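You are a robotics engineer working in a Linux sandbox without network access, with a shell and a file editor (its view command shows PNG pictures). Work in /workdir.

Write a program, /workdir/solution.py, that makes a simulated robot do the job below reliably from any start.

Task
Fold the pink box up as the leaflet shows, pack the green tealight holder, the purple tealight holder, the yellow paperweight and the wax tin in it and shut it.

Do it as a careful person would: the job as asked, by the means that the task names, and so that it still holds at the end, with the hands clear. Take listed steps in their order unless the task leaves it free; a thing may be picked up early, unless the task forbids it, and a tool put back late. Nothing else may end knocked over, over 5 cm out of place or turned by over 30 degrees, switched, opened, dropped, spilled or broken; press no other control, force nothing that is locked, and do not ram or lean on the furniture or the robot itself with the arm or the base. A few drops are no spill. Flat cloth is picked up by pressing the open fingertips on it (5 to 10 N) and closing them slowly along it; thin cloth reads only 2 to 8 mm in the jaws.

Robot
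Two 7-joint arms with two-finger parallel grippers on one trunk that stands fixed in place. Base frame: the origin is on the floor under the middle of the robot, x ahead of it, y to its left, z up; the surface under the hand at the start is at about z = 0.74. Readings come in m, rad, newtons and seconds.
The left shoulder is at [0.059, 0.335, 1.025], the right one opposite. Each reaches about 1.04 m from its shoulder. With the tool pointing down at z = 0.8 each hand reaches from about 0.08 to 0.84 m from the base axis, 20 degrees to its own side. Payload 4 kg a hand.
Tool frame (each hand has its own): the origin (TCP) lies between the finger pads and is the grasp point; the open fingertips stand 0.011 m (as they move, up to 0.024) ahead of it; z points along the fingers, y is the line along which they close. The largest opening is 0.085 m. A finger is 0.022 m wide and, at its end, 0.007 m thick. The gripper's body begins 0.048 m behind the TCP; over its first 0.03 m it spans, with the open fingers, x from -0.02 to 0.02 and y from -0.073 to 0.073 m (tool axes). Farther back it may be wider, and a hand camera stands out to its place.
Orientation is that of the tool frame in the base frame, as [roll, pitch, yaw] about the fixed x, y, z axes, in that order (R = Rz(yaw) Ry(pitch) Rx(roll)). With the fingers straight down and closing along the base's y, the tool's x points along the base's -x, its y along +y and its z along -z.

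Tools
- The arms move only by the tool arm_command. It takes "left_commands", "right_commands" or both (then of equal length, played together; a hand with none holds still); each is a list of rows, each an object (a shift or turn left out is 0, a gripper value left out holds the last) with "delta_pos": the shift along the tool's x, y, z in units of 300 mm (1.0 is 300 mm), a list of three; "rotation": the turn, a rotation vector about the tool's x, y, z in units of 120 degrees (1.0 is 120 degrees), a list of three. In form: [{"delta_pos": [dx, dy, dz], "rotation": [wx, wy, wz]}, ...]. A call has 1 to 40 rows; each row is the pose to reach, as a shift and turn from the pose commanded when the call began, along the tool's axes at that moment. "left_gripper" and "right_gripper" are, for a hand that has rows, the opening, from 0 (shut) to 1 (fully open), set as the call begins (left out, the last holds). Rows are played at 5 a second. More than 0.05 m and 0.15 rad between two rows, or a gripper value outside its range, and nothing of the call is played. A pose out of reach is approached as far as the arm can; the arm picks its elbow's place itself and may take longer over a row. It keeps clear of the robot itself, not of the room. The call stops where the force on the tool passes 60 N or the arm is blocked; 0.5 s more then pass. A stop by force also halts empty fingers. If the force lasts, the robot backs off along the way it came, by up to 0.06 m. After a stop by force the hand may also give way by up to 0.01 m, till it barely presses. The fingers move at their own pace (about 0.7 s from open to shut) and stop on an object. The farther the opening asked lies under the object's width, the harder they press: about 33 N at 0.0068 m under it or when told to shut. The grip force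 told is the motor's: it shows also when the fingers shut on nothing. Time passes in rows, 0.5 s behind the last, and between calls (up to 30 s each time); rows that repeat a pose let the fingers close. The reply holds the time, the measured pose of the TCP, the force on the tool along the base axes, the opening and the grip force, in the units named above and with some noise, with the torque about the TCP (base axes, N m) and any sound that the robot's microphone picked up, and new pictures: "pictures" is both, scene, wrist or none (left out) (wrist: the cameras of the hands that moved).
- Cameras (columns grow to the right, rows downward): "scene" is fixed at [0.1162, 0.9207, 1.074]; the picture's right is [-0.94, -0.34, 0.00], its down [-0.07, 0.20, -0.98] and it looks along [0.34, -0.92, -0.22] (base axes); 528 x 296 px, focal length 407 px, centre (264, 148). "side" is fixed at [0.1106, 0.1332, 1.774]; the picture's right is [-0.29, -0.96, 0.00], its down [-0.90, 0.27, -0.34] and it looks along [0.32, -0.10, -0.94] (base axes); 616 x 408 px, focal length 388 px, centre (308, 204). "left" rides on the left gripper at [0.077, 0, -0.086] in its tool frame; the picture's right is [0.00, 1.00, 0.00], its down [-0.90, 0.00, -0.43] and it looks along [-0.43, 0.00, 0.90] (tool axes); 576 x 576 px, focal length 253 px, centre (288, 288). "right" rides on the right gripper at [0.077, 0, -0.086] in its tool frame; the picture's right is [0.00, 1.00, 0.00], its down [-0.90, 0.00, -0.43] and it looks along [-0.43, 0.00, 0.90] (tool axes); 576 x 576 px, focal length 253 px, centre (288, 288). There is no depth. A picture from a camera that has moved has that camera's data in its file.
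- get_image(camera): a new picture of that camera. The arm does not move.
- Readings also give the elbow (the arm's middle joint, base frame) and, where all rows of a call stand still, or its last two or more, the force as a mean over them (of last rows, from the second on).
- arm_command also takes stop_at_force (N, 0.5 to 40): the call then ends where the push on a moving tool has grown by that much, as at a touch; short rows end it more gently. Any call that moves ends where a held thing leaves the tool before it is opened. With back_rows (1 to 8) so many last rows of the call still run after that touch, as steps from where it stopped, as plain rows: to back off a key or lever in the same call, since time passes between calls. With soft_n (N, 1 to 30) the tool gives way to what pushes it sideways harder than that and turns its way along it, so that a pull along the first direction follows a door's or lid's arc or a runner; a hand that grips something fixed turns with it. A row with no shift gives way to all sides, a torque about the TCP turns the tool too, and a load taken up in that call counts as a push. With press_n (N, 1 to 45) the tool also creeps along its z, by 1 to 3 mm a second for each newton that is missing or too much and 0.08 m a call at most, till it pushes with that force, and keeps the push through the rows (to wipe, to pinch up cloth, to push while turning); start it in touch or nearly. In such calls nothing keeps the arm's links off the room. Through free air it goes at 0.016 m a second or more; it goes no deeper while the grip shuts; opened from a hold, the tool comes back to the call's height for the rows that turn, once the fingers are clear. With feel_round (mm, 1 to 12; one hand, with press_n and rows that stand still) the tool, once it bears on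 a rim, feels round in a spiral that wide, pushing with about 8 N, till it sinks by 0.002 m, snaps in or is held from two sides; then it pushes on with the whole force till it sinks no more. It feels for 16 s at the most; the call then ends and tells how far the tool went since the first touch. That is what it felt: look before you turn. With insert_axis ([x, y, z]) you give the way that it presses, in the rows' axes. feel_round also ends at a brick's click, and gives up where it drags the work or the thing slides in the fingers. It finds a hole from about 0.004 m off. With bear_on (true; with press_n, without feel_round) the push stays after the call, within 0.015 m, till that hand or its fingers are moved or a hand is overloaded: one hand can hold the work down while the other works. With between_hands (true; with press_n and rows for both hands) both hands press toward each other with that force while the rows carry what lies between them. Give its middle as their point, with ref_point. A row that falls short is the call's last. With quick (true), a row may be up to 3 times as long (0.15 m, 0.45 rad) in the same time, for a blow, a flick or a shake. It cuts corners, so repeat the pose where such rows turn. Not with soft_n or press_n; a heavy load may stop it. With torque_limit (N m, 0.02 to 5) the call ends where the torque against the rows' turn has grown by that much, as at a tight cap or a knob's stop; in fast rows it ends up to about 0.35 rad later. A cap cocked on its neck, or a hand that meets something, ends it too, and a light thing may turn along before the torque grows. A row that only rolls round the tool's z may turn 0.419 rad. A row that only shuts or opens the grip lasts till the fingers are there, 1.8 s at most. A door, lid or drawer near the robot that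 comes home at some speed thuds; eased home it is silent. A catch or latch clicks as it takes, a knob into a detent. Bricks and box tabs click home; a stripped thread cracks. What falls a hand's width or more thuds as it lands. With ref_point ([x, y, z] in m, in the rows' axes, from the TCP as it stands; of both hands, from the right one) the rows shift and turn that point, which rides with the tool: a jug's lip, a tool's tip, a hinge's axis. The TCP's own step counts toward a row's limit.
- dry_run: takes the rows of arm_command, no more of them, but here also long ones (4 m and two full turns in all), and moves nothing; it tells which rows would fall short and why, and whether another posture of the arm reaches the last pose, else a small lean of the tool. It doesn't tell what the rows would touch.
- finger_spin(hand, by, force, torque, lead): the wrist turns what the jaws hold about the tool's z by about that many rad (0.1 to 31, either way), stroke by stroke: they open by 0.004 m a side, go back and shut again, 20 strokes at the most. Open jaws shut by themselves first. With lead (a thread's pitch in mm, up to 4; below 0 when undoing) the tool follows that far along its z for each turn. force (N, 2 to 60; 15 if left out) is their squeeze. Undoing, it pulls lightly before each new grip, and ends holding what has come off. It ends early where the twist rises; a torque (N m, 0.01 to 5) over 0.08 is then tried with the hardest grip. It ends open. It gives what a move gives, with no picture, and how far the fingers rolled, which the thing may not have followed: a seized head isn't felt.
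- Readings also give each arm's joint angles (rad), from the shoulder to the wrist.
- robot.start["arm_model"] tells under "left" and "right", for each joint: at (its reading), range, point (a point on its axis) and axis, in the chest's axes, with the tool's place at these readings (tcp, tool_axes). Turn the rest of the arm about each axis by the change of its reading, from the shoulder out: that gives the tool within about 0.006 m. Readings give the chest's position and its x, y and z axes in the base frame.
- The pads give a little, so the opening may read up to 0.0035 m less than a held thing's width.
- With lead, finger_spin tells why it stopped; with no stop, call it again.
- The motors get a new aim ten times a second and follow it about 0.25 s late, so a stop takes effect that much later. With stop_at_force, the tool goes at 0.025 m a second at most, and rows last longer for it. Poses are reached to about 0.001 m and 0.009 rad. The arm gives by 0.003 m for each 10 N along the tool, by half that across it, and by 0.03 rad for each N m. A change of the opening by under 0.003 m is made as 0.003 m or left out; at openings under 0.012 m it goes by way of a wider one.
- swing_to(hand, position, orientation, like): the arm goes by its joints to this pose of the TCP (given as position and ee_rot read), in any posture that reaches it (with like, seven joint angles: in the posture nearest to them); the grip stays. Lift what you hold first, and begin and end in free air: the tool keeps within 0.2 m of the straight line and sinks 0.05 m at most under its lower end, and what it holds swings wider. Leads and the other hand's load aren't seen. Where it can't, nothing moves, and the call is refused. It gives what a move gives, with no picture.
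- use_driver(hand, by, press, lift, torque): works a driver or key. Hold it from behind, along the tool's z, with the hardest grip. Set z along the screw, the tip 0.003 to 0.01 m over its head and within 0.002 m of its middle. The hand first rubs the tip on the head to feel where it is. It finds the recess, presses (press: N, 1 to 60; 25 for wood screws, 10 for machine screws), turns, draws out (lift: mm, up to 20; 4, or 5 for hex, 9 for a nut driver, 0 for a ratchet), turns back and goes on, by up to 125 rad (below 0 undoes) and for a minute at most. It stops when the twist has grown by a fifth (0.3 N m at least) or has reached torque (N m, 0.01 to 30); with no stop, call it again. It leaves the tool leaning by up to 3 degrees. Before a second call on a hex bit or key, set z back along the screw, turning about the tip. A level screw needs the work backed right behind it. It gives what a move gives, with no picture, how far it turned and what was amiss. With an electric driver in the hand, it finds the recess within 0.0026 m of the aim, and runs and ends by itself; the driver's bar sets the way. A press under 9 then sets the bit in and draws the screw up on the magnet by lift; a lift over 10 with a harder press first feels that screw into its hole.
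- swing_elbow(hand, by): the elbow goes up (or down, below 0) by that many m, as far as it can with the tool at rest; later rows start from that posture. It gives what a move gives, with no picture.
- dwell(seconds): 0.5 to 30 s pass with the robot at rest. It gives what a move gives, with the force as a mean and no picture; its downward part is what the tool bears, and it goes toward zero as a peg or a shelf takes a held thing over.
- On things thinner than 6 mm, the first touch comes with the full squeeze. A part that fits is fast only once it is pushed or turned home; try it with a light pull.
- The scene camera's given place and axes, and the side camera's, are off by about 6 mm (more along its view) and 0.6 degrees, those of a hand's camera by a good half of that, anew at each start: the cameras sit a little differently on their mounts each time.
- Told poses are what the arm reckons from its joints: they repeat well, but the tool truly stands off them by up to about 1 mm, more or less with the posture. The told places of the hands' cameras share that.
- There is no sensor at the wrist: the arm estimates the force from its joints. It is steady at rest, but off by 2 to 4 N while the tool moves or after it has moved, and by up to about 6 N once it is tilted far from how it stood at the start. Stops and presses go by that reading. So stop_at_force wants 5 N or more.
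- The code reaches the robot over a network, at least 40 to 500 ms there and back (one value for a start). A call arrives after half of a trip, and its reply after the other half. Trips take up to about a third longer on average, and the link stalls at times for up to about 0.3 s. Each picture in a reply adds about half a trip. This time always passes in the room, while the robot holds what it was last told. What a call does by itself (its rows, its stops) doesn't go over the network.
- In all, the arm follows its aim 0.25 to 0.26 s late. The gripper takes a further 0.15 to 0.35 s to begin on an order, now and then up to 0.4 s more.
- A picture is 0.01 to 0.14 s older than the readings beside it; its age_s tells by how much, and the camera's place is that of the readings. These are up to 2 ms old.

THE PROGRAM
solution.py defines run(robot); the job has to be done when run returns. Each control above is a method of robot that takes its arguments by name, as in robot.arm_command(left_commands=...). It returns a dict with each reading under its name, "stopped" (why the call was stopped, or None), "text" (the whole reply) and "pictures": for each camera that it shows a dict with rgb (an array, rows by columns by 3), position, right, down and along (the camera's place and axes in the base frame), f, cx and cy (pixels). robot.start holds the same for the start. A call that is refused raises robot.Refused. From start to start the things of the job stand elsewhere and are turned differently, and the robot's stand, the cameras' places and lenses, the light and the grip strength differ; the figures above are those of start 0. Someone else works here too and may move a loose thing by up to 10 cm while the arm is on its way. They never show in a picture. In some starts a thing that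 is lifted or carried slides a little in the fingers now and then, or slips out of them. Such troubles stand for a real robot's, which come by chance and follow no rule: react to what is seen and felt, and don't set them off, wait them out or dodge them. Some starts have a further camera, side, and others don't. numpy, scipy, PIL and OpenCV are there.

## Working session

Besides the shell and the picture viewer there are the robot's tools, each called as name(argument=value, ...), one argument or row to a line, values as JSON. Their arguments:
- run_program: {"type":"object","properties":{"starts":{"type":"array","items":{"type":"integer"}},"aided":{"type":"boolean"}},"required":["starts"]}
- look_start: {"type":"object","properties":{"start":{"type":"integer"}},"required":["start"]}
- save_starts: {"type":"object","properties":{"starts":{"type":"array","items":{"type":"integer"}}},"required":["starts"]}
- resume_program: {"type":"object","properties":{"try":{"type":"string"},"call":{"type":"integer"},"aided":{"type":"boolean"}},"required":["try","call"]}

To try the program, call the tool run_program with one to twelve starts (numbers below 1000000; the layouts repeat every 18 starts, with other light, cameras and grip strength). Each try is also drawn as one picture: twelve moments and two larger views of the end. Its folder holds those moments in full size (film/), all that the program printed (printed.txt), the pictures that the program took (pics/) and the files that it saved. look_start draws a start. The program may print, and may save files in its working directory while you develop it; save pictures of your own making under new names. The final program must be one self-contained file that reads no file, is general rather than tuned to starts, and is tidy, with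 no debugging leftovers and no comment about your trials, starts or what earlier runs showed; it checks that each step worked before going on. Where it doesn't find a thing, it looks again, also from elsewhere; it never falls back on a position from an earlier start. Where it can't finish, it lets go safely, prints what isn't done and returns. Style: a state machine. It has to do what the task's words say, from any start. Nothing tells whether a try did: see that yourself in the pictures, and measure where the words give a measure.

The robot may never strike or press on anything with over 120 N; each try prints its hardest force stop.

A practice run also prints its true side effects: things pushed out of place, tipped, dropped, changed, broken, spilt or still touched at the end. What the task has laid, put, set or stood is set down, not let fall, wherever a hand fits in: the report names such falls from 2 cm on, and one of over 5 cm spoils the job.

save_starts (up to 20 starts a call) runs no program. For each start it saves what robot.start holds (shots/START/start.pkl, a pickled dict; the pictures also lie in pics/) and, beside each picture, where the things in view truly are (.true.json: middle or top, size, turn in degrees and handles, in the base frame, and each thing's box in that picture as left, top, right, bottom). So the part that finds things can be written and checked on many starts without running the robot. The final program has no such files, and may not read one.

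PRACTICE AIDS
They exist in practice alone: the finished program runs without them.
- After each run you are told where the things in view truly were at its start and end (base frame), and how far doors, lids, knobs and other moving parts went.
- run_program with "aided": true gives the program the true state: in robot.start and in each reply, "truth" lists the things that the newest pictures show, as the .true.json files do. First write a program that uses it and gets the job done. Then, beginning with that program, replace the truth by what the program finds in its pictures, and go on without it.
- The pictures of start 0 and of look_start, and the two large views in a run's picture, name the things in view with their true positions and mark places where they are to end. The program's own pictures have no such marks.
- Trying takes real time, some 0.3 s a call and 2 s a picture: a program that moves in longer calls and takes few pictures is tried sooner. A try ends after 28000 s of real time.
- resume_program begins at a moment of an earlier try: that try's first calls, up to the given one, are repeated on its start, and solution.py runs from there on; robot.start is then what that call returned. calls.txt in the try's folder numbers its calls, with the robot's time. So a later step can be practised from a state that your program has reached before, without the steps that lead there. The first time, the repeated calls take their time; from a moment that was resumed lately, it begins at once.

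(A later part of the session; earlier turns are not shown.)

```bash
cd /workdir; sed -n 1,400p dev/p3.py
```

```text
# ---------------------------------------------------------------- the job

class Section:
    """Poses of a shut finger in the upright plane across a crease that lies on the table."""

    def __init__(self, box, hinge, outward, length, camera_inward, tilt=0.):
        self.frame = box @ pose([*hinge, 0], turn(UP, outward))
        self.length, self.camera = length, 1 if camera_inward else -1
        self.tilt = turn([1, 0, 0], tilt)

    def finger(self, out, up, lean=0.):
        """The lower edge of the finger's inner side stands this far out from the crease and this high."""
        c, s = cos_sin(lean)
        along, face = self.tilt @ [-s, 0, -c], self.tilt @ [-c, 0, s]
        edge = np.array([out, 0, up + HALF_TIP * abs(self.tilt[2, 1])])
        return self.frame @ fingertip(edge - HALF_FINGER * face, along, self.camera * face)

    def place_of(self, tool):
        """How far out and how high an upright finger stands."""
        tips = [moved(np.linalg.inv(self.frame) @ t, [0, 0, tip_ahead(0)]) for t in (tool, self.finger(0, 0))]
        return (tips[0] - tips[1])[[0, 2]]

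    def behind(self, angle):
        """The finger lies against the outer face of the panel at this angle."""
        lean = np.interp(angle, [30, 90, 130, 160], [0, 15, 15, 10])
        steep = angle >= 90 - lean
        radius = self.length - np.interp(angle, [120, 160], [10, 3]) * steep
        c, s = cos_sin(angle)
        place = np.array([radius * c + HALF_CARD * s, HALF_CARD + radius * s - HALF_CARD * c])
        overlap = 0 if steep else np.interp(angle, [40, 70], [16, 10])
        return self.finger(*(place - overlap * np.array(cos_sin(lean))[::-1]), lean)

    def extent(self, peak):
        return [self.finger(self.length + 8, 0), self.finger(self.length + 8, 80), self.behind(peak)]


def ear_point(angle, out, high):
    """Distance from the box's middle and height of a point on a folded ear, with the side at this angle."""
    c, s = cos_sin(angle)
    return SIDE_HINGE + high * c - out * s, HALF_CARD + high * s + out * c


def lid_point(wall, lid, along, inside=0.):
    """y and z of a point on the lid, with the back wall and the lid at these angles."""
    (c, s), (c2, s2) = cos_sin(wall), cos_sin(wall + lid)
    return np.array([END_HINGE + WALL * c + along * c2 - inside * s2, HALF_CARD + WALL * s + along * s2 + inside * c2])


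def on_lid(lid, inset):
    """The point on the lid's outside this far from its end, with the back wall up."""
    return lid_point(90, lid, LID - inset, -HALF_CARD)


def behind_lid(wall, lid):
    """Where an upright finger takes the lid's end from behind."""
    y, z = lid_point(wall, lid, LID, -HALF_CARD)
    return np.array([y, max(z - 14, WALL + 12)])


def tucking(slope):
    """Where the rear finger holds the lid this far open while the front one keeps the flap upright."""
    y = lid_point(90, 90 - slope, LID)[0] + STRADDLE
    return np.array([y, WALL + CARD + (END_HINGE - y) * np.tan(np.radians(slope))])


class Job:
    def __init__(self, robot):
        self.arms = Arms(robot)
        self.eyes = Eyes(self.arms)
        self.pressing = {}
        self.bent = []

    # ------------------------------------------------------------ places

    def at(self, point, along=-UP, camera=-90, gap=0.):
        """A tool pose from the fingertips' place, their direction and the camera's side in the box frame."""
        return self.eyes.box @ fingertip(np.array(point, float), along, heading(camera), gap)

    def resting(self, point, along=-UP, camera=-90):
        """The pose of a shut finger whose lowest corner touches at this point."""
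        tool = self.at(point, along, camera)
        return shifted(tool, tool[:3, :2] @ (np.clip(tool[2, :2] * 20, -1, 1) * (HALF_FINGER, HALF_TIP)))

    def height(self, z):
        return TABLE + z

    def side(self, hand):
        """+1 for the hand on the box's right, -1 for the one on its left."""
        return 1 if (self.eyes.box[1, 0] > 0) == (hand == 'left') else -1

    def outward(self, hand):
        return 90 - 90 * self.side(hand)

    def panel(self, hand, name):
        return ('right ' if self.side(hand) > 0 else 'left ') + name

    # ------------------------------------------------------------ small moves

    def approach(self, hand, goal, gap=0., height=90):
        """Goes over the pose that goal() gives, looks at the box from there and corrects the place."""
        for _ in range(3):
            tool = goal()
            hover = raised(tool, max(self.height(height) + tip_ahead(gap) - tool[2, 3], 0))
            self.arms.travel(hand, hover, self.height(height), gap)
            self.eyes.track(hand)
            if np.linalg.norm(goal()[:3, 3] - tool[:3, 3]) < 12:
                self.arms.move({hand: shifted(hover, goal()[:3, 3] - tool[:3, 3])})
                return
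        raise Trouble('the box does not stay where it is')

    def bear(self, hand, tool, force, brace=None):
        """Presses down at this pose, and a little toward a side if braced. Checks that something is there."""
        arms = self.arms
        arms.move({hand: raised(tool, 6)})
        self.pressing[hand] = tool
        arms.move({hand: [tool, arms.pushing(hand, tool, -.6 * force * UP)]}, step=5, rest=1)
        sunk = tool[2, 3] - arms.pose(hand)[2, 3]
        if not -4 < sunk < 3 + force / 20:
            raise Trouble('the %s hand finds no hold at the expected height' % hand)
        aside = 0 * UP if brace is None else 8 * self.eyes.box[:3, :3] @ heading(brace)
        arms.move({hand: arms.pushing(hand, raised(tool, -sunk), aside - force * UP)}, step=5, rest=1)

    def hold(self, hand, point, along, camera, force=40, brace=None):
        self.approach(hand, lambda: self.resting(point, along, camera))
        self.bear(hand, self.resting(point, along, camera), force, brace)

    def let_go(self, *hands):
        """Eases off without dragging the box."""
        paths = {hand: [self.arms.pose(hand), raised(self.arms.pose(hand), 6)]
                 for hand in hands if self.pressing.pop(hand, None) is not None}
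        if paths:
            self.arms.move(paths, step=8)

    def retreat(self, *hands):
        """Takes the hands up and out to their own sides."""
        x, y = self.eyes.box[:2, 3]
        self.arms.homes = {hand: [np.clip(x, 420, 470), y + aside, self.height(215)]
                           for hand, aside in zip(HANDS, (265, -265))}
        self.let_go(*hands)
        self.arms.lift(*hands, to=self.height(100))
        self.arms.go_home(*hands)
        self.arms.elbows.update(dict.fromkeys(hands, ELBOWS[0]))

    def view_from(self, hand, x, y):
        """Shifts a hand till its camera is over this place."""
        self.arms.lift(hand, to=self.height(110))
        way = moved(self.eyes.box, (x, y, 0)) - moved(self.arms.aim[hand], CAMERA)
        self.arms.move({hand: shifted(self.arms.aim[hand], way * (1, 1, 0))})

    def stands(self, hand, name, low, high):
        """Looks at a crease and checks its angle."""
        self.arms.lift(hand, to=self.height(110))
        angle = self.eyes.measure([self.eyes.look(hand)], name)
        if not low <= angle <= high:
            raise Trouble('the %s stands at %.0f degrees' % (name, angle))

    def overview(self, x=470, y=160, camera=85):
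        """Takes both hands high over the table, with the cameras so far outward, and looks."""
        for hand, side in zip(HANDS, (1, -1)):
            self.arms.unwind(hand, pose([x, side * y, self.height(260)], tool_axes(-UP, heading(side * camera))))
        self.arms.move(self.arms.aim, gap=0, rest=2)
        views = [self.eyes.look(hand) for hand in HANDS]
        self.eyes.overviews = self.eyes.overviews[-6:] + views
        return views

    def take_stock(self):
        """Finds the box again from above, with the creases last worked on, and the things."""
        eyes, views = self.eyes, self.overview() + self.overview(430, 200, 0)
        for searching in (False, True):
            try:
                if searching:
                    eyes.search(views)
                    eyes.fit(views, (16, 10, 6, 3))
                if 'lid' in self.bent:
                    eyes.scan(views, {'back wall': range(20, 95, 7), 'lid': range(-3, 97, 3)})
                for name in self.bent:
                    eyes.measure(views, name)
                eyes.match(views)
                break
            except Trouble:
                if searching:
                    raise
        for name in THINGS:
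            eyes.find(views, name)
        self.retreat(*HANDS)

    def withdraw(self):
        """Lets go of whatever the hands pinch or press and takes them out of the way, as far as that works."""
        arms = self.arms
        for hand in HANDS:
            with suppress(Trouble, arms.robot.Refused):
                arms.aim[hand] = arms.pose(hand)
                if 1 < arms.gap(hand) < 22:
                    arms.grip(hand, arms.gap(hand) + 18)
        for hand in sorted(HANDS, key=lambda hand: hand in self.pressing):
            top = next((z for z in (230, 180, 140) if arms.spare_reach(hand, raised(arms.aim[hand], self.height(z)
                                                                                    - arms.tip(hand)[2])) > 0), 100)
            for step in (self.let_go, partial(arms.lift, to=self.height(top)), arms.go_home):
                with suppress(Trouble, arms.robot.Refused):
                    step(hand)

    def seek(self, name):
        """Looks for a thing from one place after the other."""
        for station in ((470, 160, 85), (400, 330, 0), (570, 280, 40), (380, 200, -85)):
            if self.eyes.find(self.overview(*station), name):
                return
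        raise Trouble('the %s is nowhere to be seen' % name)

    def room(self, section):
        """The room that the things leave to a finger at the edge of a panel."""
        return min(clearance(section.finger(section.length + 7, 0), self.eyes.thing_points()), 12)

    def find_edge(self, hand, section):
        """Stands the finger on the table against the edge of a flat panel, and sets the section by what it felt."""
        arms, length = self.arms, section.length

        def sound(out, top):
            """The height of the table, felt beside the card or, where the card overhangs the table, on it."""
            arms.move({hand: [raised(arms.aim[hand], 15), section.finger(out, 35), section.finger(out, top + 5)]})
            arms.move({hand: section.finger(out, top - 4)}, step=4, rest=1)
            return section.place_of(arms.pose(hand))[1] - top

        if self.room(section) < 2:
            raise Trouble('a thing lies where the finger has to go')
        floor = sound(length + 7, 0)
        if floor < -2.8:
            floor = sound(-12, CARD) + 1.2
            arms.move({hand: [section.finger(*place) for place in ((-12, 20), (length + 7, 20), (length + 7, 4))]})
        arms.move({hand: [section.finger(out, floor - 1) for out in (length + 7, length - 5)]}, step=4, rest=1)
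        edge = section.place_of(arms.pose(hand))[0] - length
        if abs(floor) > 3.2 or abs(edge) > 4.5:
            raise Trouble('the finger does not find the edge of the card')
        section.frame = shifted(section.frame, section.frame[:3, :3] @ [edge, 0, floor])

    def crimp(self, hand, section, top):
        """Lifts a flat panel: the finger pushes hard on its edge and takes that along the arc."""
        arms, length = self.arms, section.length

        def arc(angle, force):
            c, s = cos_sin(angle)
            push = np.interp(angle, [54, 75], [force, force / 2]) * section.frame[:3, :3] @ [-c, 0, -s]
            return arms.pushing(hand, section.finger(length * c, length * s - 1.5), push)

        for force in (17, 21, 25):
            self.find_edge(hand, section)
            arms.move({hand: arc(0, force)}, step=4)
            arms.move({hand: [arc(angle, force) for angle in [*np.arange(1.5, 24, 1.5), *np.arange(24, 40, 2.5)]]})
            if np.linalg.norm(arms.push(hand)) > 4:
                arms.move({hand: [arc(angle, force) for angle in np.arange(42, top + 1, 3)]
                           + [arc(top - 12, force * .6), arc(top * .6, 0)]})
                arms.move({hand: section.finger(*(length + 6) * np.array(cos_sin(top * .5)))})
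                return
        raise Trouble('the finger slips off the edge of the card')

    def fold_panel(self, hand, section, name, peak):
        """Lifts a flat panel, goes under it and bends it far over, so that it springs back to where it should."""
        length, self.bent = section.length, [name]
        if self.eyes.creases[name] < 12:
            self.crimp(hand, section, 66)
        path = [section.finger(length + 6, 25), section.finger(length + 4, 4)]
        self.arms.move({hand: path + [section.behind(angle) for angle in np.arange(30, peak + 1, 5)]}, rest=1)
        path = [section.behind(angle) for angle in np.arange(peak - 10, .57 * peak - 12, -10)]
        self.arms.move({hand: path + [section.finger(length, 55), section.finger(length + 7, 90)]})

    # ------------------------------------------------------------ states

    def survey(self):
        for hand in HANDS:
            self.arms.unwind(hand, self.arms.at_home(hand, 0))
        views = [view for camera in (85, 0, -85) for view in self.overview(camera=camera)]
        self.eyes.calibrate(views)
        for name in THINGS:
            if not self.eyes.find(views, name):
                self.seek(name)
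        self.retreat(*HANDS)

    def fold_side(self, hand):
        side, name = self.side(hand), self.panel(hand, 'side')
        if self.eyes.creases[name] > 55:
            return

        def section(y, tilt=0, inward=True):
            return Section(self.eyes.box, (side * SIDE_HINGE, y), self.outward(hand), WALL, inward, tilt)

        y = max((30, 15, -30, 0, 45, -45, 55, -55), key=lambda y: self.room(section(y)))
        spot, along = (-side * 46, -35 if y >= 0 else 35, CARD), slant(-side * 15)

        def plan(tilt, inward, camera):
            yield {hand: section(y, tilt, inward).extent(140), other(hand): [self.resting(spot, along, camera)]}

        *attitude, camera = self.arms.choose(plan, (0, 12, -12), (True, False), (-90, self.outward(other(hand)), 90))
        self.hold(other(hand), spot, along, camera, brace=self.outward(hand))
        self.approach(hand, lambda: section(y, *attitude).finger(WALL + 7, 0))
        self.fold_panel(hand, section(y, *attitude), name, 140)
        self.stands(hand, name, 55, 85)
        self.retreat(*HANDS)

    def ear_path(self, hand, end, lean, camera):
        """Poses of the open hand whose outer finger sweeps an ear in, and where it then pinches ear and side."""
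        side = self.side(hand)
        hinge, inward, outward = np.array([[side * SIDE_HINGE, end * EAR_HINGE], [-side, 0], [0, end]])
        corners = np.array([(0, 11), (0, -11), (7.5, 11), (7.5, -11), (13.5, 7.5), (13.5, -7.5)]) @ [inward, outward]
        path = []
        for angle in (-25, *range(-10, 131, 10)):
            c, s = cos_sin(angle)
            along, behind = c * outward + s * inward, s * outward - c * inward
            touching = np.average(corners, axis=0, weights=np.exp(-corners @ behind / 2))
            finger = hinge + (42 - touching @ along) * along + (HALF_CARD - min(corners @ behind)) * behind
            path.append(finger - inward * (np.interp(angle, [0, 130], [10, 3]) + 25))
        path.append(hinge + 6.5 * inward - 27 * outward)
        return [self.at((*place, 27), slant(0, lean), camera, 50) for place in path]

    def fold_ears(self, hand):
        arms, side = self.arms, self.side(hand)
        spot, along = (-side * 46, -10, CARD), slant(-side * 15)

        def plan(lean, camera, holder_camera):
            yield {hand: [tool for end in (-1, 1) for tool in self.ear_path(hand, end, lean, camera)[::3]],
                   other(hand): [self.resting(spot, along, holder_camera)]}

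        *attitude, camera = arms.choose(plan, (0, 10, -10, 20, -20), (-90, 90), (-90, self.outward(other(hand)), 90))
        self.hold(other(hand), spot, along, camera, 30)
        for end, name in ((-1, self.panel(hand, 'front ear')), (1, self.panel(hand, 'back ear'))):
            if self.eyes.creases[name] > 75:
                continue
            self.approach(hand, lambda: self.ear_path(hand, end, *attitude)[0], gap=50)
            path, self.bent = self.ear_path(hand, end, *attitude), [name]
            arms.move({hand: path}, rest=1)
            arms.grip(hand, 16)
            arms.grip(hand, 50)
            arms.move({hand: path[-2:8:-1] + [raised(path[9], 70)]})
            self.stands(hand, name, 75, 105)
        self.retreat(*HANDS)

    def front_section(self, hand, tilt):
        side = self.side(hand)
        return Section(self.eyes.box, (side * 1.5 * tilt, -124), -90, 50, False, -side * tilt)

    def hook_path(self, hand):
        """The shut finger goes under the inner wall, lifts the front wall with it and rolls it over."""
        places = [(-192, 3), (-177, 3), (-171, 22), (-156, 45), (-126, 66), (-96, 74), (-73, 72), (-59, 66),
                  (-45, 58), (-31, 53), (-27, 47), (-29, 38), (-33, 30)]
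        return [self.at((self.side(hand) * 32, y, z), slant(self.side(hand) * 12)) for y, z in places]

    def draw_path(self, hand):
        """The shut finger draws its own side upright by the front ear."""
        places = [ear_point(angle, 39.6, 47.4) for angle in range(70, 91, 5)]
        return [self.at((self.side(hand) * x, -69.5, z), slant(0, -7)) for x, z in places]

    def stand_path(self, hand):
        """The open hand draws its own side upright by the back ear and ends on top of both back ears."""
        places = [ear_point(angle, 41.9, 44.6) for angle in range(70, 91, 5)]
        return [self.at((self.side(hand) * (x - 44.7), 69.5, z), slant(0, 6), 90, WIDEST) for x, z in places]

    def pincher(self, hand, y, gap, rock=0.):
        along = turn([1, 0, 0], rock) @ slant(self.side(hand) * 12)
        return self.at((self.side(hand) * 55, y, 10), along, self.outward(hand), gap)

    def presser(self, hand):
        return self.resting((self.side(hand) * 36, -66, WALL + CARD + 3), slant(self.side(hand) * 12))

    def lock_front(self):
        arms, spot, along = self.arms, (0, 31, CARD), slant(0, 8)

        def plan(hand, tilt):
            helper = other(hand)
            yield {hand: self.front_section(hand, tilt).extent(75) + self.draw_path(hand),
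                   helper: [self.resting(spot, along, 90)]}
            yield {hand: self.hook_path(hand)[::3], helper: self.stand_path(helper)[-1:]}

        hand, tilt = arms.choose(plan, HANDS, (0, 10, 20))
        helper, self.bent = other(hand), ['front wall', 'inner wall']
        self.hold(helper, spot, along, 90, brace=-90)
        self.approach(hand, lambda: self.front_section(hand, tilt).finger(57, 0))
        if self.eyes.creases['inner wall'] < 12:
            self.crimp(hand, self.front_section(hand, tilt), 75)
            self.stands(hand, 'inner wall', 15, 50)

        path = self.draw_path(hand)
        arms.move({hand: [raised(path[0], 25), raised(path[0], 4)]})
        arms.move({hand: path + [raised(path[-1], -5)]}, step=8)
        self.let_go(helper)
        path = self.stand_path(helper)
        arms.lift(helper, to=self.height(100))
        arms.move({helper: raised(path[0], 35)}, gap=WIDEST, rest=3)
        arms.move({helper: raised(path[0], 4)})
        arms.move({helper: path + [arms.pushing(helper, raised(path[-1], -5), -18 * UP)]}, step=8)
        self.pressing[helper] = path[-1]
        path = self.hook_path(hand)
        arms.travel(hand, raised(path[0], 85), self.height(85))
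        arms.move({hand: raised(path[0], 5)})
        arms.move({hand: path}, step=8)
        self.eyes.creases.update(ROLLED)
        self.seat_tabs(helper)
        self.retreat(*HANDS)

    def seat_tabs(self, hand):
        """Pinches the double wall and rocks it till the tabs have slid over the floor into their slots."""
```

```bash
cd /workdir; sed -n 400,730p dev/p3.py; cat dev/p4.py
```

```text
        """Pinches the double wall and rocks it till the tabs have slid over the floor into their slots."""
        arms = self.arms
        arms.choose(lambda: [{hand: [self.pincher(hand, y, 0) for y in (-52, -66)],
                              other(hand): [self.presser(other(hand))]}], hands=[hand])
        self.let_go(hand)
        self.approach(hand, lambda: self.pincher(hand, -52, 62), 62, 100)
        arms.move({hand: self.pincher(hand, -52, 62)}, step=20)
        for y, gap in ((-54, 44), (-59, 30), (-64, 18)):
            arms.move({hand: self.pincher(hand, y, gap)}, gap=gap, step=4, rest=2)
        presser, top = other(hand), self.presser(other(hand))
        arms.move({presser: [raised(arms.aim[presser], 40), raised(top, 15)]}, step=15)
        for force in (48, 48, 51, 51, 54, 54):
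            arms.move({hand: self.pincher(hand, -66, 15)}, gap=0, rest=7)
            for rock in (6, 11, -5):
                rocked = self.pincher(hand, -66, 15, rock)
                if arms.gap(hand) > 12 and arms.margin({hand: [rocked]}) > -5:
                    arms.move({hand: rocked}, rest=2)
            arms.move({hand: self.pincher(hand, -67, 11)})
            if arms.gap(hand) < 12:
                self.bear(presser, top, force)
                for gap in (9, 14, 9):
                    if not arms.clicks:
                        arms.grip(hand, gap)
                self.let_go(presser)
            if arms.clicks:
                self.eyes.settle(LOCKED)
                self.bent = []
                arms.move({hand: self.pincher(hand, -65, 40)}, gap=40, rest=3)
                arms.lift(hand, to=self.height(90))
                return
            arms.move({hand: self.pincher(hand, -65, 25)}, gap=25, rest=3)
        arms.move({hand: self.pincher(hand, -52, 62)}, gap=62, rest=3)
        raise Trouble('the tabs do not click into their slots')

    def draw_nearer(self):
        """Pulls the box along its own length, over ground that the blank covered, till the lid is in reach."""
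        arms = self.arms

        def merit(way):
            wings = [max(min(self.room(section), arms.margin({hand: section.extent(175)}) - 10)
                         for y in WING_PLACES for section in (self.wing_section(hand, y - way, 0, inward)
                                                              for inward in (True, False))) for hand in HANDS]
            flap = max(arms.spare_reach(hand, self.at((0, 313 - way, 0))) for hand in HANDS)
            return min(4 * min(wings), flap, 12) - way / 20

        way = max((0, *range(20, min(self.eyes.free_ahead(self.overview(350, 160, 0)), 145) - 4, 5)), key=merit)
        self.retreat(*HANDS)
        if not way:
            return
        hand, camera = arms.choose(lambda h, c: [{h: [self.at((0, y, 32), -UP, c) for y in (-40, -52 - way)]}],
                                   HANDS, (90, -90))
        self.approach(hand, lambda: self.at((0, -40, 32), -UP, camera))
        arms.move({hand: self.at((0, -40, 32), -UP, camera)})
        arms.move({hand: [self.at((0, y, 32), -UP, camera) for y in (-52 - way, -44 - way)]}, step=8)
        self.eyes.box = shifted(self.eyes.box, -way * self.eyes.box[:3, 1])
        arms.lift(hand, to=self.height(110))
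        self.eyes.track(hand)
        self.retreat(hand)

    def wing_section(self, hand, y, tilt=0, inward=True):
        side = self.side(hand)
        return Section(self.eyes.box, (side * LID_HALF, y), self.outward(hand), WING, inward, side * tilt)

    def fold_wing(self, hand):
        side, name = self.side(hand), self.panel(hand, 'wing')
        if self.eyes.creases[name] > 84:
            return
        y = max(WING_PLACES, key=lambda y: self.room(self.wing_section(hand, y)))

        def stance(lean, camera):
            return (-side * 38, y - 50, CARD), slant(-side * lean, -12), camera

        def plan(tilt, lean, inward, camera):
            yield {hand: self.wing_section(hand, y, tilt, inward).extent(175),
                   other(hand): [self.resting(*stance(lean, camera))]}

        tilt, lean, inward, camera = self.arms.choose(plan, (0, 10, 20), (10, 20), (True, False),
                                                      (self.outward(other(hand)), -90, 90))
        self.hold(other(hand), *stance(lean, camera), brace=self.outward(hand))
        self.approach(hand, lambda: self.wing_section(hand, y, tilt, inward).finger(WING + 7, 0))
        self.fold_panel(hand, self.wing_section(hand, y, tilt, inward), name, 175)
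        self.retreat(other(hand))
        self.view_from(hand, side * 40, y - 30)
        self.stands(hand, name, 84, 110)
        self.eyes.settle({name: self.eyes.creases[name]})
        self.retreat(*HANDS)

    def fold_flap(self):
        if self.eyes.creases['flap'] > 45:
            return

        def section(hand, tilt):
            return Section(self.eyes.box, (0, END_HINGE + WALL + LID), 90, FLAP, True, self.side(hand) * tilt)

        def stance(hand, camera):
            side = -self.side(hand)
            return (0, 138, CARD), slant(side * 15, -15), 90 + side * camera

        def plan(tilt, camera, hand):
            yield {hand: section(hand, tilt).extent(115), other(hand): [self.resting(*stance(hand, camera))]}

        tilt, camera, hand = self.arms.choose(plan, (0, 10, 20), (-90, -135, -180), HANDS)
        self.hold(other(hand), *stance(hand, camera), brace=90)
        self.approach(hand, lambda: section(hand, tilt).finger(FLAP + 7, 0))
        self.fold_panel(hand, section(hand, tilt), 'flap', 115)
        self.stands(hand, 'flap', 42, 70)
        self.retreat(*HANDS)

    def on_front(self, hand, x, lean, camera):
        """The place, the direction and the camera's side of a finger that holds the box by its front wall."""
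        side = self.side(hand)
        return (side * x, -68, WALL + CARD), slant(side * lean[0], lean[1]), 90 + side * camera

    def raise_back(self):
        """Takes the lid by its flap and draws it up taut, so that the back wall's own crease gives."""
        arms, creases, self.bent = self.arms, self.eyes.creases, ['back wall']
        if creases['back wall'] > 22:
            return
        start = creases['back wall'] + LID_SHARE * creases['lid']

        def astride(hand, camera, beyond):
            y, z = lid_point(creases['back wall'], creases['lid'], LID) + (beyond, 14.5)
            return self.at((self.side(hand) * 40, y, z), slant(0, -5 - start / 3), camera, 50)

        def pinching(hand, camera, angle, lean):
            c, s = cos_sin(lean)
            y, z = lid_point(angle, 0, LID + 1 + angle / 90) + 14 * np.array([-s, c])
            return self.at((self.side(hand) * 40, y, z), slant(0, -lean), camera, CARD)

        def plan(hand, camera, holder_camera):
            yield {hand: [astride(hand, camera, 14)] + [pinching(hand, camera, angle, 5 + angle / 3) for angle in (45, 90)],
                   other(hand): [self.resting(*self.on_front(other(hand), 80, (20, 0), holder_camera))]}

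        hand, camera, holder_camera = arms.choose(plan, HANDS, (0, 180), (-180, -150, -120, -90, -30))
        self.hold(other(hand), *self.on_front(other(hand), 80, (20, 0), holder_camera), brace=90)
        self.approach(hand, lambda: astride(hand, camera, 14), 50, 75 + 3 * start)
        arms.move({hand: astride(hand, camera, 14)})
        arms.move({hand: astride(hand, camera, -4)}, step=10)
        up = [pinching(hand, camera, angle, 5 + angle / 3) for angle in np.linspace(start, 90, 31)]
        down = [pinching(hand, camera, angle, np.interp(angle, [48, 90], [15, 35])) for angle in range(87, 47, -3)]
        arms.move({hand: up[0]}, gap=0, step=2, rest=3)
        if not 1 < arms.gap(hand) < 6:
            raise Trouble('the flap is not between the fingers')
        arms.move({hand: up + down})
        arms.grip(hand, 34)
        arms.move({hand: shifted(down[-1], -70 * down[-1][:3, 2])})
        self.eyes.loose.add('lid')
        self.stands(hand, 'back wall', 22, 55)
        self.retreat(*HANDS)

    def in_box(self, name):
        """A thing's place in the box frame."""
        return moved(np.linalg.inv(self.eyes.box), self.eyes.things[name][0])[:2]

    def lies_well(self, name):
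        return np.linalg.norm(self.in_box(name) - THINGS[name].slot) < 7

    def pack(self, name):
        arms, eyes, thing = self.arms, self.eyes, THINGS[name]
        self.bent = []
        if self.lies_well(name):
            return
        hand, tool, camera, lean = self.reach_for(name)
        arms.move({hand: tool}, step=12)
        arms.move({hand: tool}, gap=thing.width - 8, rest=5)
        trail = [tool]

        def carry(*path, step=25):
            if abs(arms.gap(hand) - thing.width) > 5 or arms.move({hand: list(path)}, step=step, carrying=True):
                raise Trouble('the %s is not between the fingers' % name)
            trail.extend(path)

        def over(x, y, z):
            return self.at((x, y, z + GRIP), pitched(camera, lean), camera, thing.width)

        try:
            carry(*self.way_to_box(name, tool))
            carry(*arms.straight(hand, pose(trail[-1][:3, 3], over(0, 0, 0)[:3, :3])))
            entry = thing.slot[0], thing.slot[1] + 5 * np.sign(thing.slot[1])
            carry(raised(trail[-1], over(*entry, 64)[2, 3] - trail[-1][2, 3]), over(*entry, 64))
            eyes.match([eyes.look(hand)])
            carry(over(*entry, 64), over(*entry, 34))
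            carry(over(*entry, CARD + 4), over(*thing.slot, CARD + 3), step=7)
            arms.move({hand: over(*thing.slot, CARD - 3)}, step=3, rest=1)
        except Trouble:
            if arms.gap(hand) > thing.width - 5:
                arms.move({hand: trail[::-1]}, step=25)
            raise
        finally:
            arms.move({hand: arms.pose(hand)})
            arms.grip(hand, max(arms.gap(hand), thing.width) + 5)
        arms.lift(hand, to=self.height(110))
        if not eyes.find([eyes.look(hand)], name, 3.5) or not self.lies_well(name):
            raise Trouble('the %s does not lie in its place' % name)
        self.retreat(hand)

    def way_to_box(self, name, tool):
        """Low over the table and round the open lid to a place beside the box where the hand can turn."""
        x, y = self.in_box(name)
        if abs(x) < SIDE_HINGE and abs(y) < END_HINGE:
            return [raised(tool, 64)]
        places = [(x, y)] + [(np.sign(x) * max(abs(x), 200), y), (np.sign(x) * 185, min(y, 0))] * bool(y > -100)
        return [shifted(tool, self.eyes.box[:3, :3] @ (*np.subtract(place, (x, y)), 36)) for place in places]

    def grasp(self, name, azimuth, lean):
        return fingertip(self.eyes.things[name][0] + GRIP * UP, pitched(azimuth, lean), heading(azimuth),
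                         THINGS[name].width)

    def plan_grasp(self, name, gap):
        """The hand, its attitude on a thing and its camera's side in the box that leave the most room."""
        arms, eyes, flats = self.arms, self.eyes, self.eyes.things[name][1]
        obstacles = np.vstack([eyes.card_points(), eyes.thing_points(name)])
        azimuths = np.arange(0, 360, 15) if flats is None else flats + 90 + np.arange(0, 360, 60)
        merits = {}
        for lean, hand in product((0, 10, 20, 28), HANDS):
            if max(merits.values(), default=0) > 15 - lean / 2:
                break
            for camera, azimuth in product((-90, 90), azimuths):
                tool = self.grasp(name, azimuth, lean)
                goal = self.at((*THINGS[name].slot, GRIP), pitched(camera, lean), camera, gap)
                way = [tool, *self.way_to_box(name, tool)[-2:], goal]
                outside = moved(tool, hand_balls(gap + 20)[:-3, :3] * (1.4, 1.1, 1))
                merits[hand, azimuth, lean, camera] = (
                    min(arms.margin({hand: way, other(hand): [arms.at_home(other(hand), 0)]}),
                        clearance(tool, obstacles, gap), 15)
                    - 30 * eyes.clutter(outside) - lean / 2 - max(-self.side(hand) * self.in_box(name)[0], 0) / 15
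                    - abs(arms.posture(hand, way[-2])[6] - arms.posture(hand, goal)[6]) / 50)
        return max(merits, key=merits.get)

    def reach_for(self, name):
        """Brings a hand over a thing, open and turned to fit. Returns it, the pose to grip at and the rest of the plan."""
        arms, eyes, gap = self.arms, self.eyes, THINGS[name].width + 18
        for _ in range(4):
            place = eyes.things[name][0]
            hand, azimuth, lean, camera = self.plan_grasp(name, gap)
            hover = raised(self.grasp(name, azimuth, lean), 68)
            arms.travel(hand, hover, self.height(190 if arms.spare_reach(hand, raised(hover, 120)) > 0 else 90), gap)
            if eyes.find([eyes.look(hand)], name):
                found, flats = eyes.things[name]
                askew = 0 if flats is None else (flats + 120 - azimuth) % 60 - 30
                if np.linalg.norm(found - place) < 8 and abs(askew) < 10:
                    tool = self.grasp(name, azimuth + askew, lean)
                    arms.move({hand: [raised(tool, 45), raised(tool, 22)]})
                    return hand, tool, camera, lean
            else:
                self.retreat(hand)
                self.seek(name)
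            self.retreat(*HANDS)
        raise Trouble('the %s does not stay where it is' % name)

    def lid_hand(self, hand, camera, place, tilt=0.):
        """The open hand along the lid, with its rear fingertip at this y and z and the front one lower by the tilt."""
        middle = place - STRADDLE / 2 * np.array(cos_sin(tilt))
        return self.at((self.side(hand) * 12, *middle), slant(0, -tilt), camera, STRADDLE)

    def fence(self, hand, x=0, y=83.5, z=40):
        """The open fingers side by side behind the back wall."""
        return self.at((self.side(hand) * x, y, z), slant(0, 14 - x / 10), 90, 70)

    def plan_shutting(self, catch):
        """The hand that shuts the lid, its camera's side and first tilt, and how the other one holds the box clear of the lid."""
        swept = np.vstack([placed(panel_frames(self.eyes.box, {**self.eyes.creases, 'back wall': 90, 'lid': lid}),
                                  rims_on('lid'))
                           for lid in (16, 24, 32)])
        stances = [stance for stance in product((64, 78), ((26, -10), (33, 0), (33, -10), (20, -20)),
                                                (-135, -120, -150, -180, -90))
                   if min(clearance(self.resting(*self.on_front(hand, *stance)), swept) for hand in HANDS) > 12]

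        def plan(tilt, stance, hand, camera):
            first = self.lid_hand(hand, camera, catch, tilt)
            yield {hand: [first, raised(first, 80)] + [self.lid_hand(hand, camera, on_lid(lid, 16)) for lid in (0, 32)],
                   other(hand): [self.resting(*self.on_front(other(hand), *stance))]}
            yield {hand: [self.lid_hand(hand, camera, on_lid(lid, 40)) for lid in (32, 75)],
                   other(hand): [self.fence(other(hand), x, 105, 60) for x in (0, 140)]}

        return self.arms.choose(plan, (0, 12), stances, HANDS, (0, 180))

    def shut_lid(self):
        """One hand draws the lid over, holds it with the rear finger and tucks the flap in with the front one."""
        arms, eyes = self.arms, self.eyes
        wall, lid = eyes.creases['back wall'], eyes.creases['lid']
        catch = behind_lid(wall, lid) + (14, 0)
        tilt, stance, hand, camera = self.plan_shutting(catch)
        helper, self.bent = other(hand), ['lid', 'flap']

        def follow(places, tilt=0., **options):
            arms.move({hand: [self.lid_hand(hand, camera, place, tilt) for place in places]}, **options)

        if wall + lid < 115:
            self.hold(helper, *self.on_front(helper, *stance), 22)
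        self.approach(hand, lambda: self.lid_hand(hand, camera, catch, tilt), STRADDLE, catch[1] + 80)
        path = [self.lid_hand(hand, camera, behind_lid(angle, lid), np.interp(angle, [30, 80], [tilt, 0]))
                for angle in np.arange(wall - 2, min(90, 120 - lid), 2.5)]
        follow([catch], tilt)
        arms.move({hand: path + [self.lid_hand(hand, camera, on_lid(angle, 16))
                                 for angle in (8, 16, 24, 32) if angle > min(lid, 30)]}, step=12)
        self.go_behind(helper)
        if wall + lid < 115:
            eyes.creases.update({'back wall': 90, 'lid': 28})
            eyes.match([eyes.look(hand)])
        arms.move({helper: self.fence(helper)}, step=8)
        follow([on_lid(angle, 16) for angle in np.linspace(37, 66.5, 7)])
        follow([on_lid(66.5, 44)], step=7)
        follow([tucking(23.5)], 4, step=4, rest=1)
        follow([tucking(slope) for slope in range(22, 7, -2)], 4, rest=1)
        for _ in range(3):
            follow([(STRADDLE - 66, WALL + CARD + 11)], 2, step=3, rest=2)
            follow([(STRADDLE - 71, WALL + CARD - 3)], -5, step=3, rest=2)
            if arms.tip(hand)[2] < self.height(WALL + CARD + 4):
                break
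        else:
            raise Trouble('the lid does not go down')
        eyes.creases.update({'back wall': 89, 'lid': 92, 'flap': 88})
        arms.move({hand: raised(arms.aim[hand], 20)}, step=5)
        arms.move({hand: raised(arms.aim[hand], 50), helper: self.fence(helper, y=105)})
        arms.lift(hand, to=self.height(110))
        eyes.track(hand)
        self.stands(hand, 'lid', 84, 110)
        self.retreat(*HANDS)

    def go_behind(self, hand):
        """Takes the holding hand round the box and stands its open fingers a little behind the back wall."""
        arms = self.arms
        self.let_go(hand)
        away = shifted(arms.aim[hand], self.eyes.box[:3, :3] @ (self.side(hand) * 40, -5, 30))
        arms.move({hand: away})
        arms.travel(hand, self.fence(hand, 140, 105, 60), self.height(85), 70)
        arms.move({hand: [self.fence(hand, 0, 105, 60), self.fence(hand, y=105)]})
        arms.arrive(hand, self.fence(hand, y=105))


TRIES = 4
# what to do, how, and how many states to go back when it fails
STATES = [
    ('find the box and the things', Job.survey, 0),
    ('fold up one side', lambda job: job.fold_side('left'), 0),
    ('fold up the other side', lambda job: job.fold_side('right'), 0),
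    ('fold in two ears', lambda job: job.fold_ears('right'), 0),
    ('fold in the other two ears', lambda job: job.fold_ears('left'), 0),
    ('roll the front wall over the ears', Job.lock_front, 0),
    ('bring the lid within reach', Job.draw_nearer, 0),
    ('fold one wing', lambda job: job.fold_wing('left'), 1),
    ('fold the other wing', lambda job: job.fold_wing('right'), 2),
    ('fold the flap', Job.fold_flap, 3),
    ('raise the back wall', Job.raise_back, 0),
    *[('pack the ' + name, lambda job, name=name: job.pack(name), 0) for name in THINGS],
    ('shut the lid', Job.shut_lid, 0),
]


def run(robot):
    job, state, failures, shaken = Job(robot), 0, [0] * len(STATES), False
    while state < len(STATES):
        title, action, back = STATES[state]
        try:
            if shaken:
                job.take_stock()
            action(job)
            state, shaken = state + 1, False
        except (Trouble, robot.Refused) as trouble:
            print('Could not %s: %s.' % (title, trouble))
            job.withdraw()
            failures[state] += 1
            if failures[state] == TRIES:
                print('Not done: %s.' % '; '.join(entry[0] for entry in STATES[state:]))
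                return
            state, shaken = state - back, state > 0
    print('The box is folded, packed and shut.')
```

```bash
cd /workdir; ls pics | head -30; ls dev/*.png; ls /tmp/*.png 2>/dev/null | head -40; cat dev/p2b.py
```

```text
dev/a.png
dev/b.png
dev/side0.png
dev/side1.png
/tmp/a.png
/tmp/free.png
/tmp/leaf.png


# ---------------------------------------------------------------- seeing

def disc(size):
    return cv2.getStructuringElement(cv2.MORPH_ELLIPSE, (size, size))


def sample(image, pixels, outside=0):
    return map_coordinates(image, [pixels[..., 1], pixels[..., 0]], order=1, cval=outside, output=np.float32)


class View:
    """A picture from a hand's camera, with its colours sorted."""

    def __init__(self, hand, picture, mount):
        self.hand, self.focal = hand, picture['f']
        self.centre = np.array([picture['cx'], picture['cy']]) - .5
        self.told = pose(np.array(picture['position']) * 1000,
                         np.column_stack([picture[axis] for axis in ('right', 'down', 'along')]))
        self.correct(mount)
        red, green, blue = cv2.split(cv2.GaussianBlur(np.float32(picture['rgb']), (0, 0), .7))
        self.light = total = red + green + blue + 60
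        self.pink, warm = (red + blue - 2 * green) / total, (red - blue) / total
        self.card = np.uint8((self.pink > np.where(red > 250, .015, .05)) & (warm > .015) & (red > 65))
        self.bare = np.uint8((self.pink > -.1) & (self.pink < .015) & (warm > .05) & (red > 90))
        self.hidden = cv2.dilate(cv2.morphologyEx(1 - (self.card | self.bare), cv2.MORPH_OPEN, disc(15)), disc(7))
        yellow = warm - 2 * self.pink
        wood = np.percentile(yellow[self.bare > 0], 75) if self.bare.any() else .2
        self.colours = dict(zip(THINGS, (
            [(self.pink < -.075) & (warm < .085) & (warm > -.04)],
            [(self.pink > .06) & (warm < .015) & (self.pink + warm > .03) & (blue > 48)],
            [(yellow > wood + .085) & (warm > .09) & (self.pink < -.045) & (red > green)],
            [(warm < -limit) & (self.pink > 0) & (self.pink + warm < 0) for limit in (.1, .06, .035)])))

    def correct(self, mount):
        self.camera = self.told @ pose(mount[:3], Rotation.from_rotvec(mount[3:], degrees=True).as_matrix())

    def project(self, points):
        local = (points - self.camera[:3, 3]) @ self.camera[:3, :3]
        return self.centre + self.focal * local[..., :2] / np.maximum(local[..., 2:], 1e-3)

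    def rays(self, pixels):
        return np.column_stack([(pixels - self.centre) / self.focal, np.ones(len(pixels))]) @ self.camera[:3, :3].T

    def ground(self, pixel, z):
        ray = self.rays(pixel[None])[0]
        return self.camera[:3, 3] + ray * (z - self.camera[2, 3]) / min(ray[2], -1e-3)

    def expected(self, frames, pixels):
        """Whether these pixels would be pink with the panels in these frames."""
        rays, depth, pink = self.rays(pixels), np.full(len(pixels), np.inf), np.zeros(len(pixels))
        for frame, planes in zip(frames, SLABS):
            normals = planes[:, :3] @ frame[:3, :3].T
            slopes = rays @ normals.T + 1e-12
            ways = (planes[:, 3] - normals @ (self.camera[:3, 3] - frame[:3, 3])) / slopes
            entries = np.where(slopes < 0, ways, 0)
            entry = entries.max(axis=1)
            hit = (entry > 0) & (entry < depth) & (entry < np.where(slopes > 0, ways, np.inf).min(axis=1))
            depth[hit], pink[hit] = entry[hit], planes[entries[hit].argmax(axis=1), 4]
        return pink

    def edges(self, frames, window, rims=RIMS):
        """Looks so many pixels round the rims for the end of the pink.

        Returns the rims found, their pixels, the normals there and the number of rims missed."""
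        pixels = self.project(placed(frames, rims))
        normals = (self.project(placed(frames, rims, 1)) - pixels)[:, ::-1] * (1, -1)
        normals /= np.linalg.norm(normals, axis=1, keepdims=True) + 1e-9
        shown = sample(self.hidden, pixels, 1) == 0
        rims, pixels, normals = rims[shown], pixels[shown], normals[shown]
        step = sum(np.sign(-way) * self.expected(frames, pixels + way * normals) for way in (-2.5, -.4, .4, 2.5))
        shown = abs(step) == 2
        rims, pixels, normals = rims[shown], pixels[shown], normals[shown] * step[shown, None] / 2
        ways = np.arange(-window - 1.5, window + 1.6, .5)
        lines = pixels[:, None] + ways[:, None] * normals[:, None]
        pink = sample(self.pink, lines, np.nan)
        drops = np.nan_to_num(pink[:, :-4] - pink[:, 4:]) * (sample(self.card, lines[:, :-4]) > .3)
        peaks = (drops[:, 1:-1] >= drops[:, :-2]) & (drops[:, 1:-1] > drops[:, 2:]) & (drops[:, 1:-1] > .025)
        peaks &= sample(self.hidden, lines[:, 3:-3], 1) == 0
        best = np.argmax(peaks * drops[:, 1:-1] / (1 + (ways[3:-3] / window) ** 2), axis=1)
        before, top, after = (drops[np.arange(len(best)), best + k] for k in range(3))
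        way = ways[best + 3] + (after - before) / (8 * top - 4 * before - 4 * after + 1e-9)
        found = peaks.any(axis=1)
        return rims[found], (pixels + way[:, None] * normals)[found], normals[found], np.sum(~found)

    def spots(self, name):
        """Each patch of a thing's colour and size, as its misfit, its place and the direction of a corner."""
        thing, directions = THINGS[name], np.array(cos_sin(np.arange(0, 360, 15)))
        masks = [cv2.morphologyEx(cv2.morphologyEx(np.uint8(mask), cv2.MORPH_OPEN, disc(2)), cv2.MORPH_CLOSE, disc(7))
                 for mask in self.colours[name]]
        for contour in sum((cv2.findContours(mask, cv2.RETR_EXTERNAL, cv2.CHAIN_APPROX_SIMPLE)[0] for mask in masks), ()):
            middle, size = cv2.minEnclosingCircle(contour)
            start = self.ground(np.array(middle), TABLE + thing.height)
            scale = (start - self.camera[:3, 3]) @ self.camera[:3, 2] / self.focal
            if not .7 < size * scale / thing.radius < 1.8 or np.linalg.norm(start[:2] - (450, 0)) > 560:
                continue
            if cv2.contourArea(contour) < .6 * cv2.contourArea(cv2.convexHull(contour)):
                continue

            def misfit(values):
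                rim = values[:2] + thing.radius * np.transpose(
                    cos_sin(values[2] + np.linspace(0, 360, thing.corners, endpoint=False)))
                foot = thing.height * (1 + np.sin(values[3])) / 2
                points = np.array([(*corner, TABLE + z) for corner in rim for z in (foot, thing.height)])
                return scale * ((self.project(points) @ directions).max(0) - (contour[:, 0] @ directions).max(0))

            fit = min((least_squares(misfit, [*start[:2], corner, 0], loss='soft_l1', ftol=1e-3)
                       for corner in ((0, 20, 40) if thing.corners == 6 else (0,))), key=lambda fit: fit.cost)
            yield np.mean(abs(fit.fun)), np.array([*fit.x[:2], TABLE]), fit.x[2]


class Eyes:
    """Keeps a model of the box and the things, fitted to the pictures."""

    def __init__(self, arms):
        self.arms = arms
        self.box = pose([450, 0, TABLE], np.eye(3))
        self.sag = np.eye(4)
        self.creases = dict.fromkeys(PANELS, 0.)
        self.loose = set()
        self.mounts = dict.fromkeys(HANDS, np.zeros(6))
        self.things = {}
        self.overviews = []

    def look(self, hand):
        return View(hand, self.arms.robot.get_image(camera=hand)['pictures'][hand], self.mounts[hand])

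    def frames(self):
        return panel_frames(self.box @ self.sag, self.creases)

    def settle(self, creases):
        """Takes these creases to be held at these angles from now on."""
        self.creases.update(creases)
        self.loose -= set(creases)

    def support(self, views, window=1.5, rims=RIMS):
        """How many of the rims that the views should show are there, and how many are not."""
        edges = [view.edges(self.frames(), window, rims) for view in views]
        return sum(len(found) for found, *_ in edges), sum(missed for *_, missed in edges)

    def fit(self, views, windows, calibrate=False):
        """Moves the model onto the edges in the views: the box, its loose creases and perhaps the camera's mount."""
        names = sorted(self.loose)
        start = np.array([*self.box[:2, 3], bearing(self.box[:, 0]), 0, 0, 0,
                          *(self.creases[name] for name in names)] + [0] * 6 * calibrate)
        spread = np.array([8, 8, 3, .5, .07, .07] + [3] * len(names) + [3, 3, 3, .3, .3, .3] * calibrate)

        def adopt(values):
            self.box = pose([*values[:2], TABLE], turn(UP, values[2]))
            self.sag = pose(values[3] * UP, Rotation.from_euler('xy', values[4:6], degrees=True).as_matrix())
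            self.creases.update(zip(names, values[6:]))
            for view in views * calibrate:
                self.mounts[view.hand] = values[-6:]
                view.correct(values[-6:])
            return self.frames()

        def misfit(values, edges):
            frames = adopt(values)
            return np.concatenate([np.sum((view.project(placed(frames, rims)) - pixels) * normals, axis=1)
                                   for view, (rims, pixels, normals, _) in zip(views, edges)]
                                  + [(values - start) / spread])

        values = start
        for window in windows:
            edges = [view.edges(adopt(values), window) for view in views]
            values = least_squares(misfit, values, args=(edges,), loss='cauchy', f_scale=window / 3,
                                   x_scale=spread, ftol=1e-3).x
        adopt(values)

    def match(self, views):
        """Fits the box, from near and from afar, and checks that the views bear the better result out."""
        results, before = [], (self.box, self.sag, dict(self.creases))
        for windows in ((6, 3, 2), (24, 16, 8, 4, 2)):
            self.box, self.creases = before[0], dict(before[2])
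            self.fit(views, windows)
            results.append((*self.support(views, 2), self.box, self.sag, self.creases))
        found, missed, *after = max(results, key=lambda result: result[0] - result[1])
        good = found >= max(20, 3 * missed)
        self.box, self.sag, self.creases = after if good else before
        if not good:
            raise Trouble('the box is not seen where it should be')

    def track(self, hand):
        view = self.look(hand)
        self.match([view])
        for name in THINGS:
            self.find([view], name, 1.2)

    def calibrate(self, views):
        """Finds the flat blank, and from views at several rolls of each wrist how the cameras sit on their mounts."""
        self.search(views[:2])
        for hand in HANDS:
            own = [view for view in views if view.hand == hand]
            self.fit(own, (16, 10, 6, 3, 2), calibrate=True)
            for view in own:
                found, missed = self.support([view])
                if found < max(40, 5 * missed):
                    raise Trouble('the flat box is not seen')

    def search(self, views):
        """Tries all places and turns on the table for the one at which the box covers most pink and least wood."""
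        cell, rim = 6, 52
        points = placed(panel_frames(np.eye(4), self.creases), FACES)
        levels = np.round(points[:, 2] / 12).astype(int)
        x, y = np.mgrid[-60:1110:cell, -660:660:cell]
        maps = {level: sum(sample(view.card - 2. * view.bare, view.project(np.dstack([x, y, 0 * x + TABLE + 12 * level])))
                           for view in views) for level in set(levels)}
        best = -np.inf
        for yaw in range(0, 360, 4):
            cells = np.round(points @ turn(UP, yaw).T / cell).astype(int)
            score = sum(maps[level][rim + i:i - rim, rim + j:j - rim] for (i, j, _), level in zip(cells, levels))
            if score.max() > best:
                best, index = score.max(), tuple(np.add(np.unravel_index(score.argmax(), score.shape), rim))
                self.box = pose([x[index], y[index], TABLE], turn(UP, yaw))

    def scan(self, views, choices):
        """Sets some creases to those of the angles to choose from at which the views show most of the rims."""
        def score(angles):
            self.creases.update(zip(choices, angles))
            return np.dot(self.support(views, 5), (1, -2))

        self.creases.update(zip(choices, max(product(*choices.values()), key=score)))
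        self.loose.update(choices)

    def measure(self, views, name):
        """The angle of a crease. Checks that the views show the rims that hang on it there."""
        rims = rims_on(name)
        _, _, point, axis = PANELS[name]
        lever = np.max(abs((rims[:, 1:3] - point) @ (axis[1], -axis[0])))
        before = self.box, dict(self.creases)
        self.scan(views, {name: np.arange(0, 130, np.degrees(3 / lever))})
        self.fit(views, (6, 4, 2))
        found, missed = self.support(views, 3, rims)
        if found < 5 + missed:
            self.box, self.creases = before
            raise Trouble('the %s is not seen' % name)
        return self.creases[name]

    def find(self, views, name, most=2.2):
        """Notes where a thing lies. Tells whether a view shows it."""
        spots = [spot for view in views for spot in view.spots(name) if spot[0] < most]
        if spots:
            _, place, corner = min(spots, key=lambda spot: spot[0])
            self.things[name] = place, corner + 30 if THINGS[name].corners == 6 else None
        return bool(spots)

    def card_points(self):
        return placed(self.frames(), np.vstack([RIMS[::5, :4], FACES]))

    def thing_points(self, *but):
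        """Points round the tops of the things."""
        return np.array([place + THINGS[name].width / 2 * heading(angle) + z * UP
                         for name, (place, _) in self.things.items() if name not in but
                         for angle in range(0, 360, 20) for z in (8, THINGS[name].height)] + [-UP])

    def free_ahead(self, views):
        """How far the bare table goes on in front of the box. What lies beyond its edge is darker."""
        ways = np.arange(20, 180, 2)

        def run(view, x):
            pixels = view.project(moved(self.box, [(x, -END_HINGE - way, 0) for way in ways]))
            light, bare = (median_filter(sample(image, pixels), 13, mode='nearest') for image in (view.light, view.bare))
            table = (light > .85 * np.maximum.accumulate(light)) & (bare > .3)
            return ways[np.argmin([*table[:-1], False])]

        return min(max(run(view, x) for view in views) for x in (-88, -44, 0, 44, 88))

    def clutter(self, points):
        """The share of these points that no overview shows to lie in front of the bare table or the card."""
        return np.mean(sum(sample(view.bare | view.card, view.project(points)) for view in self.overviews) < .5)
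```

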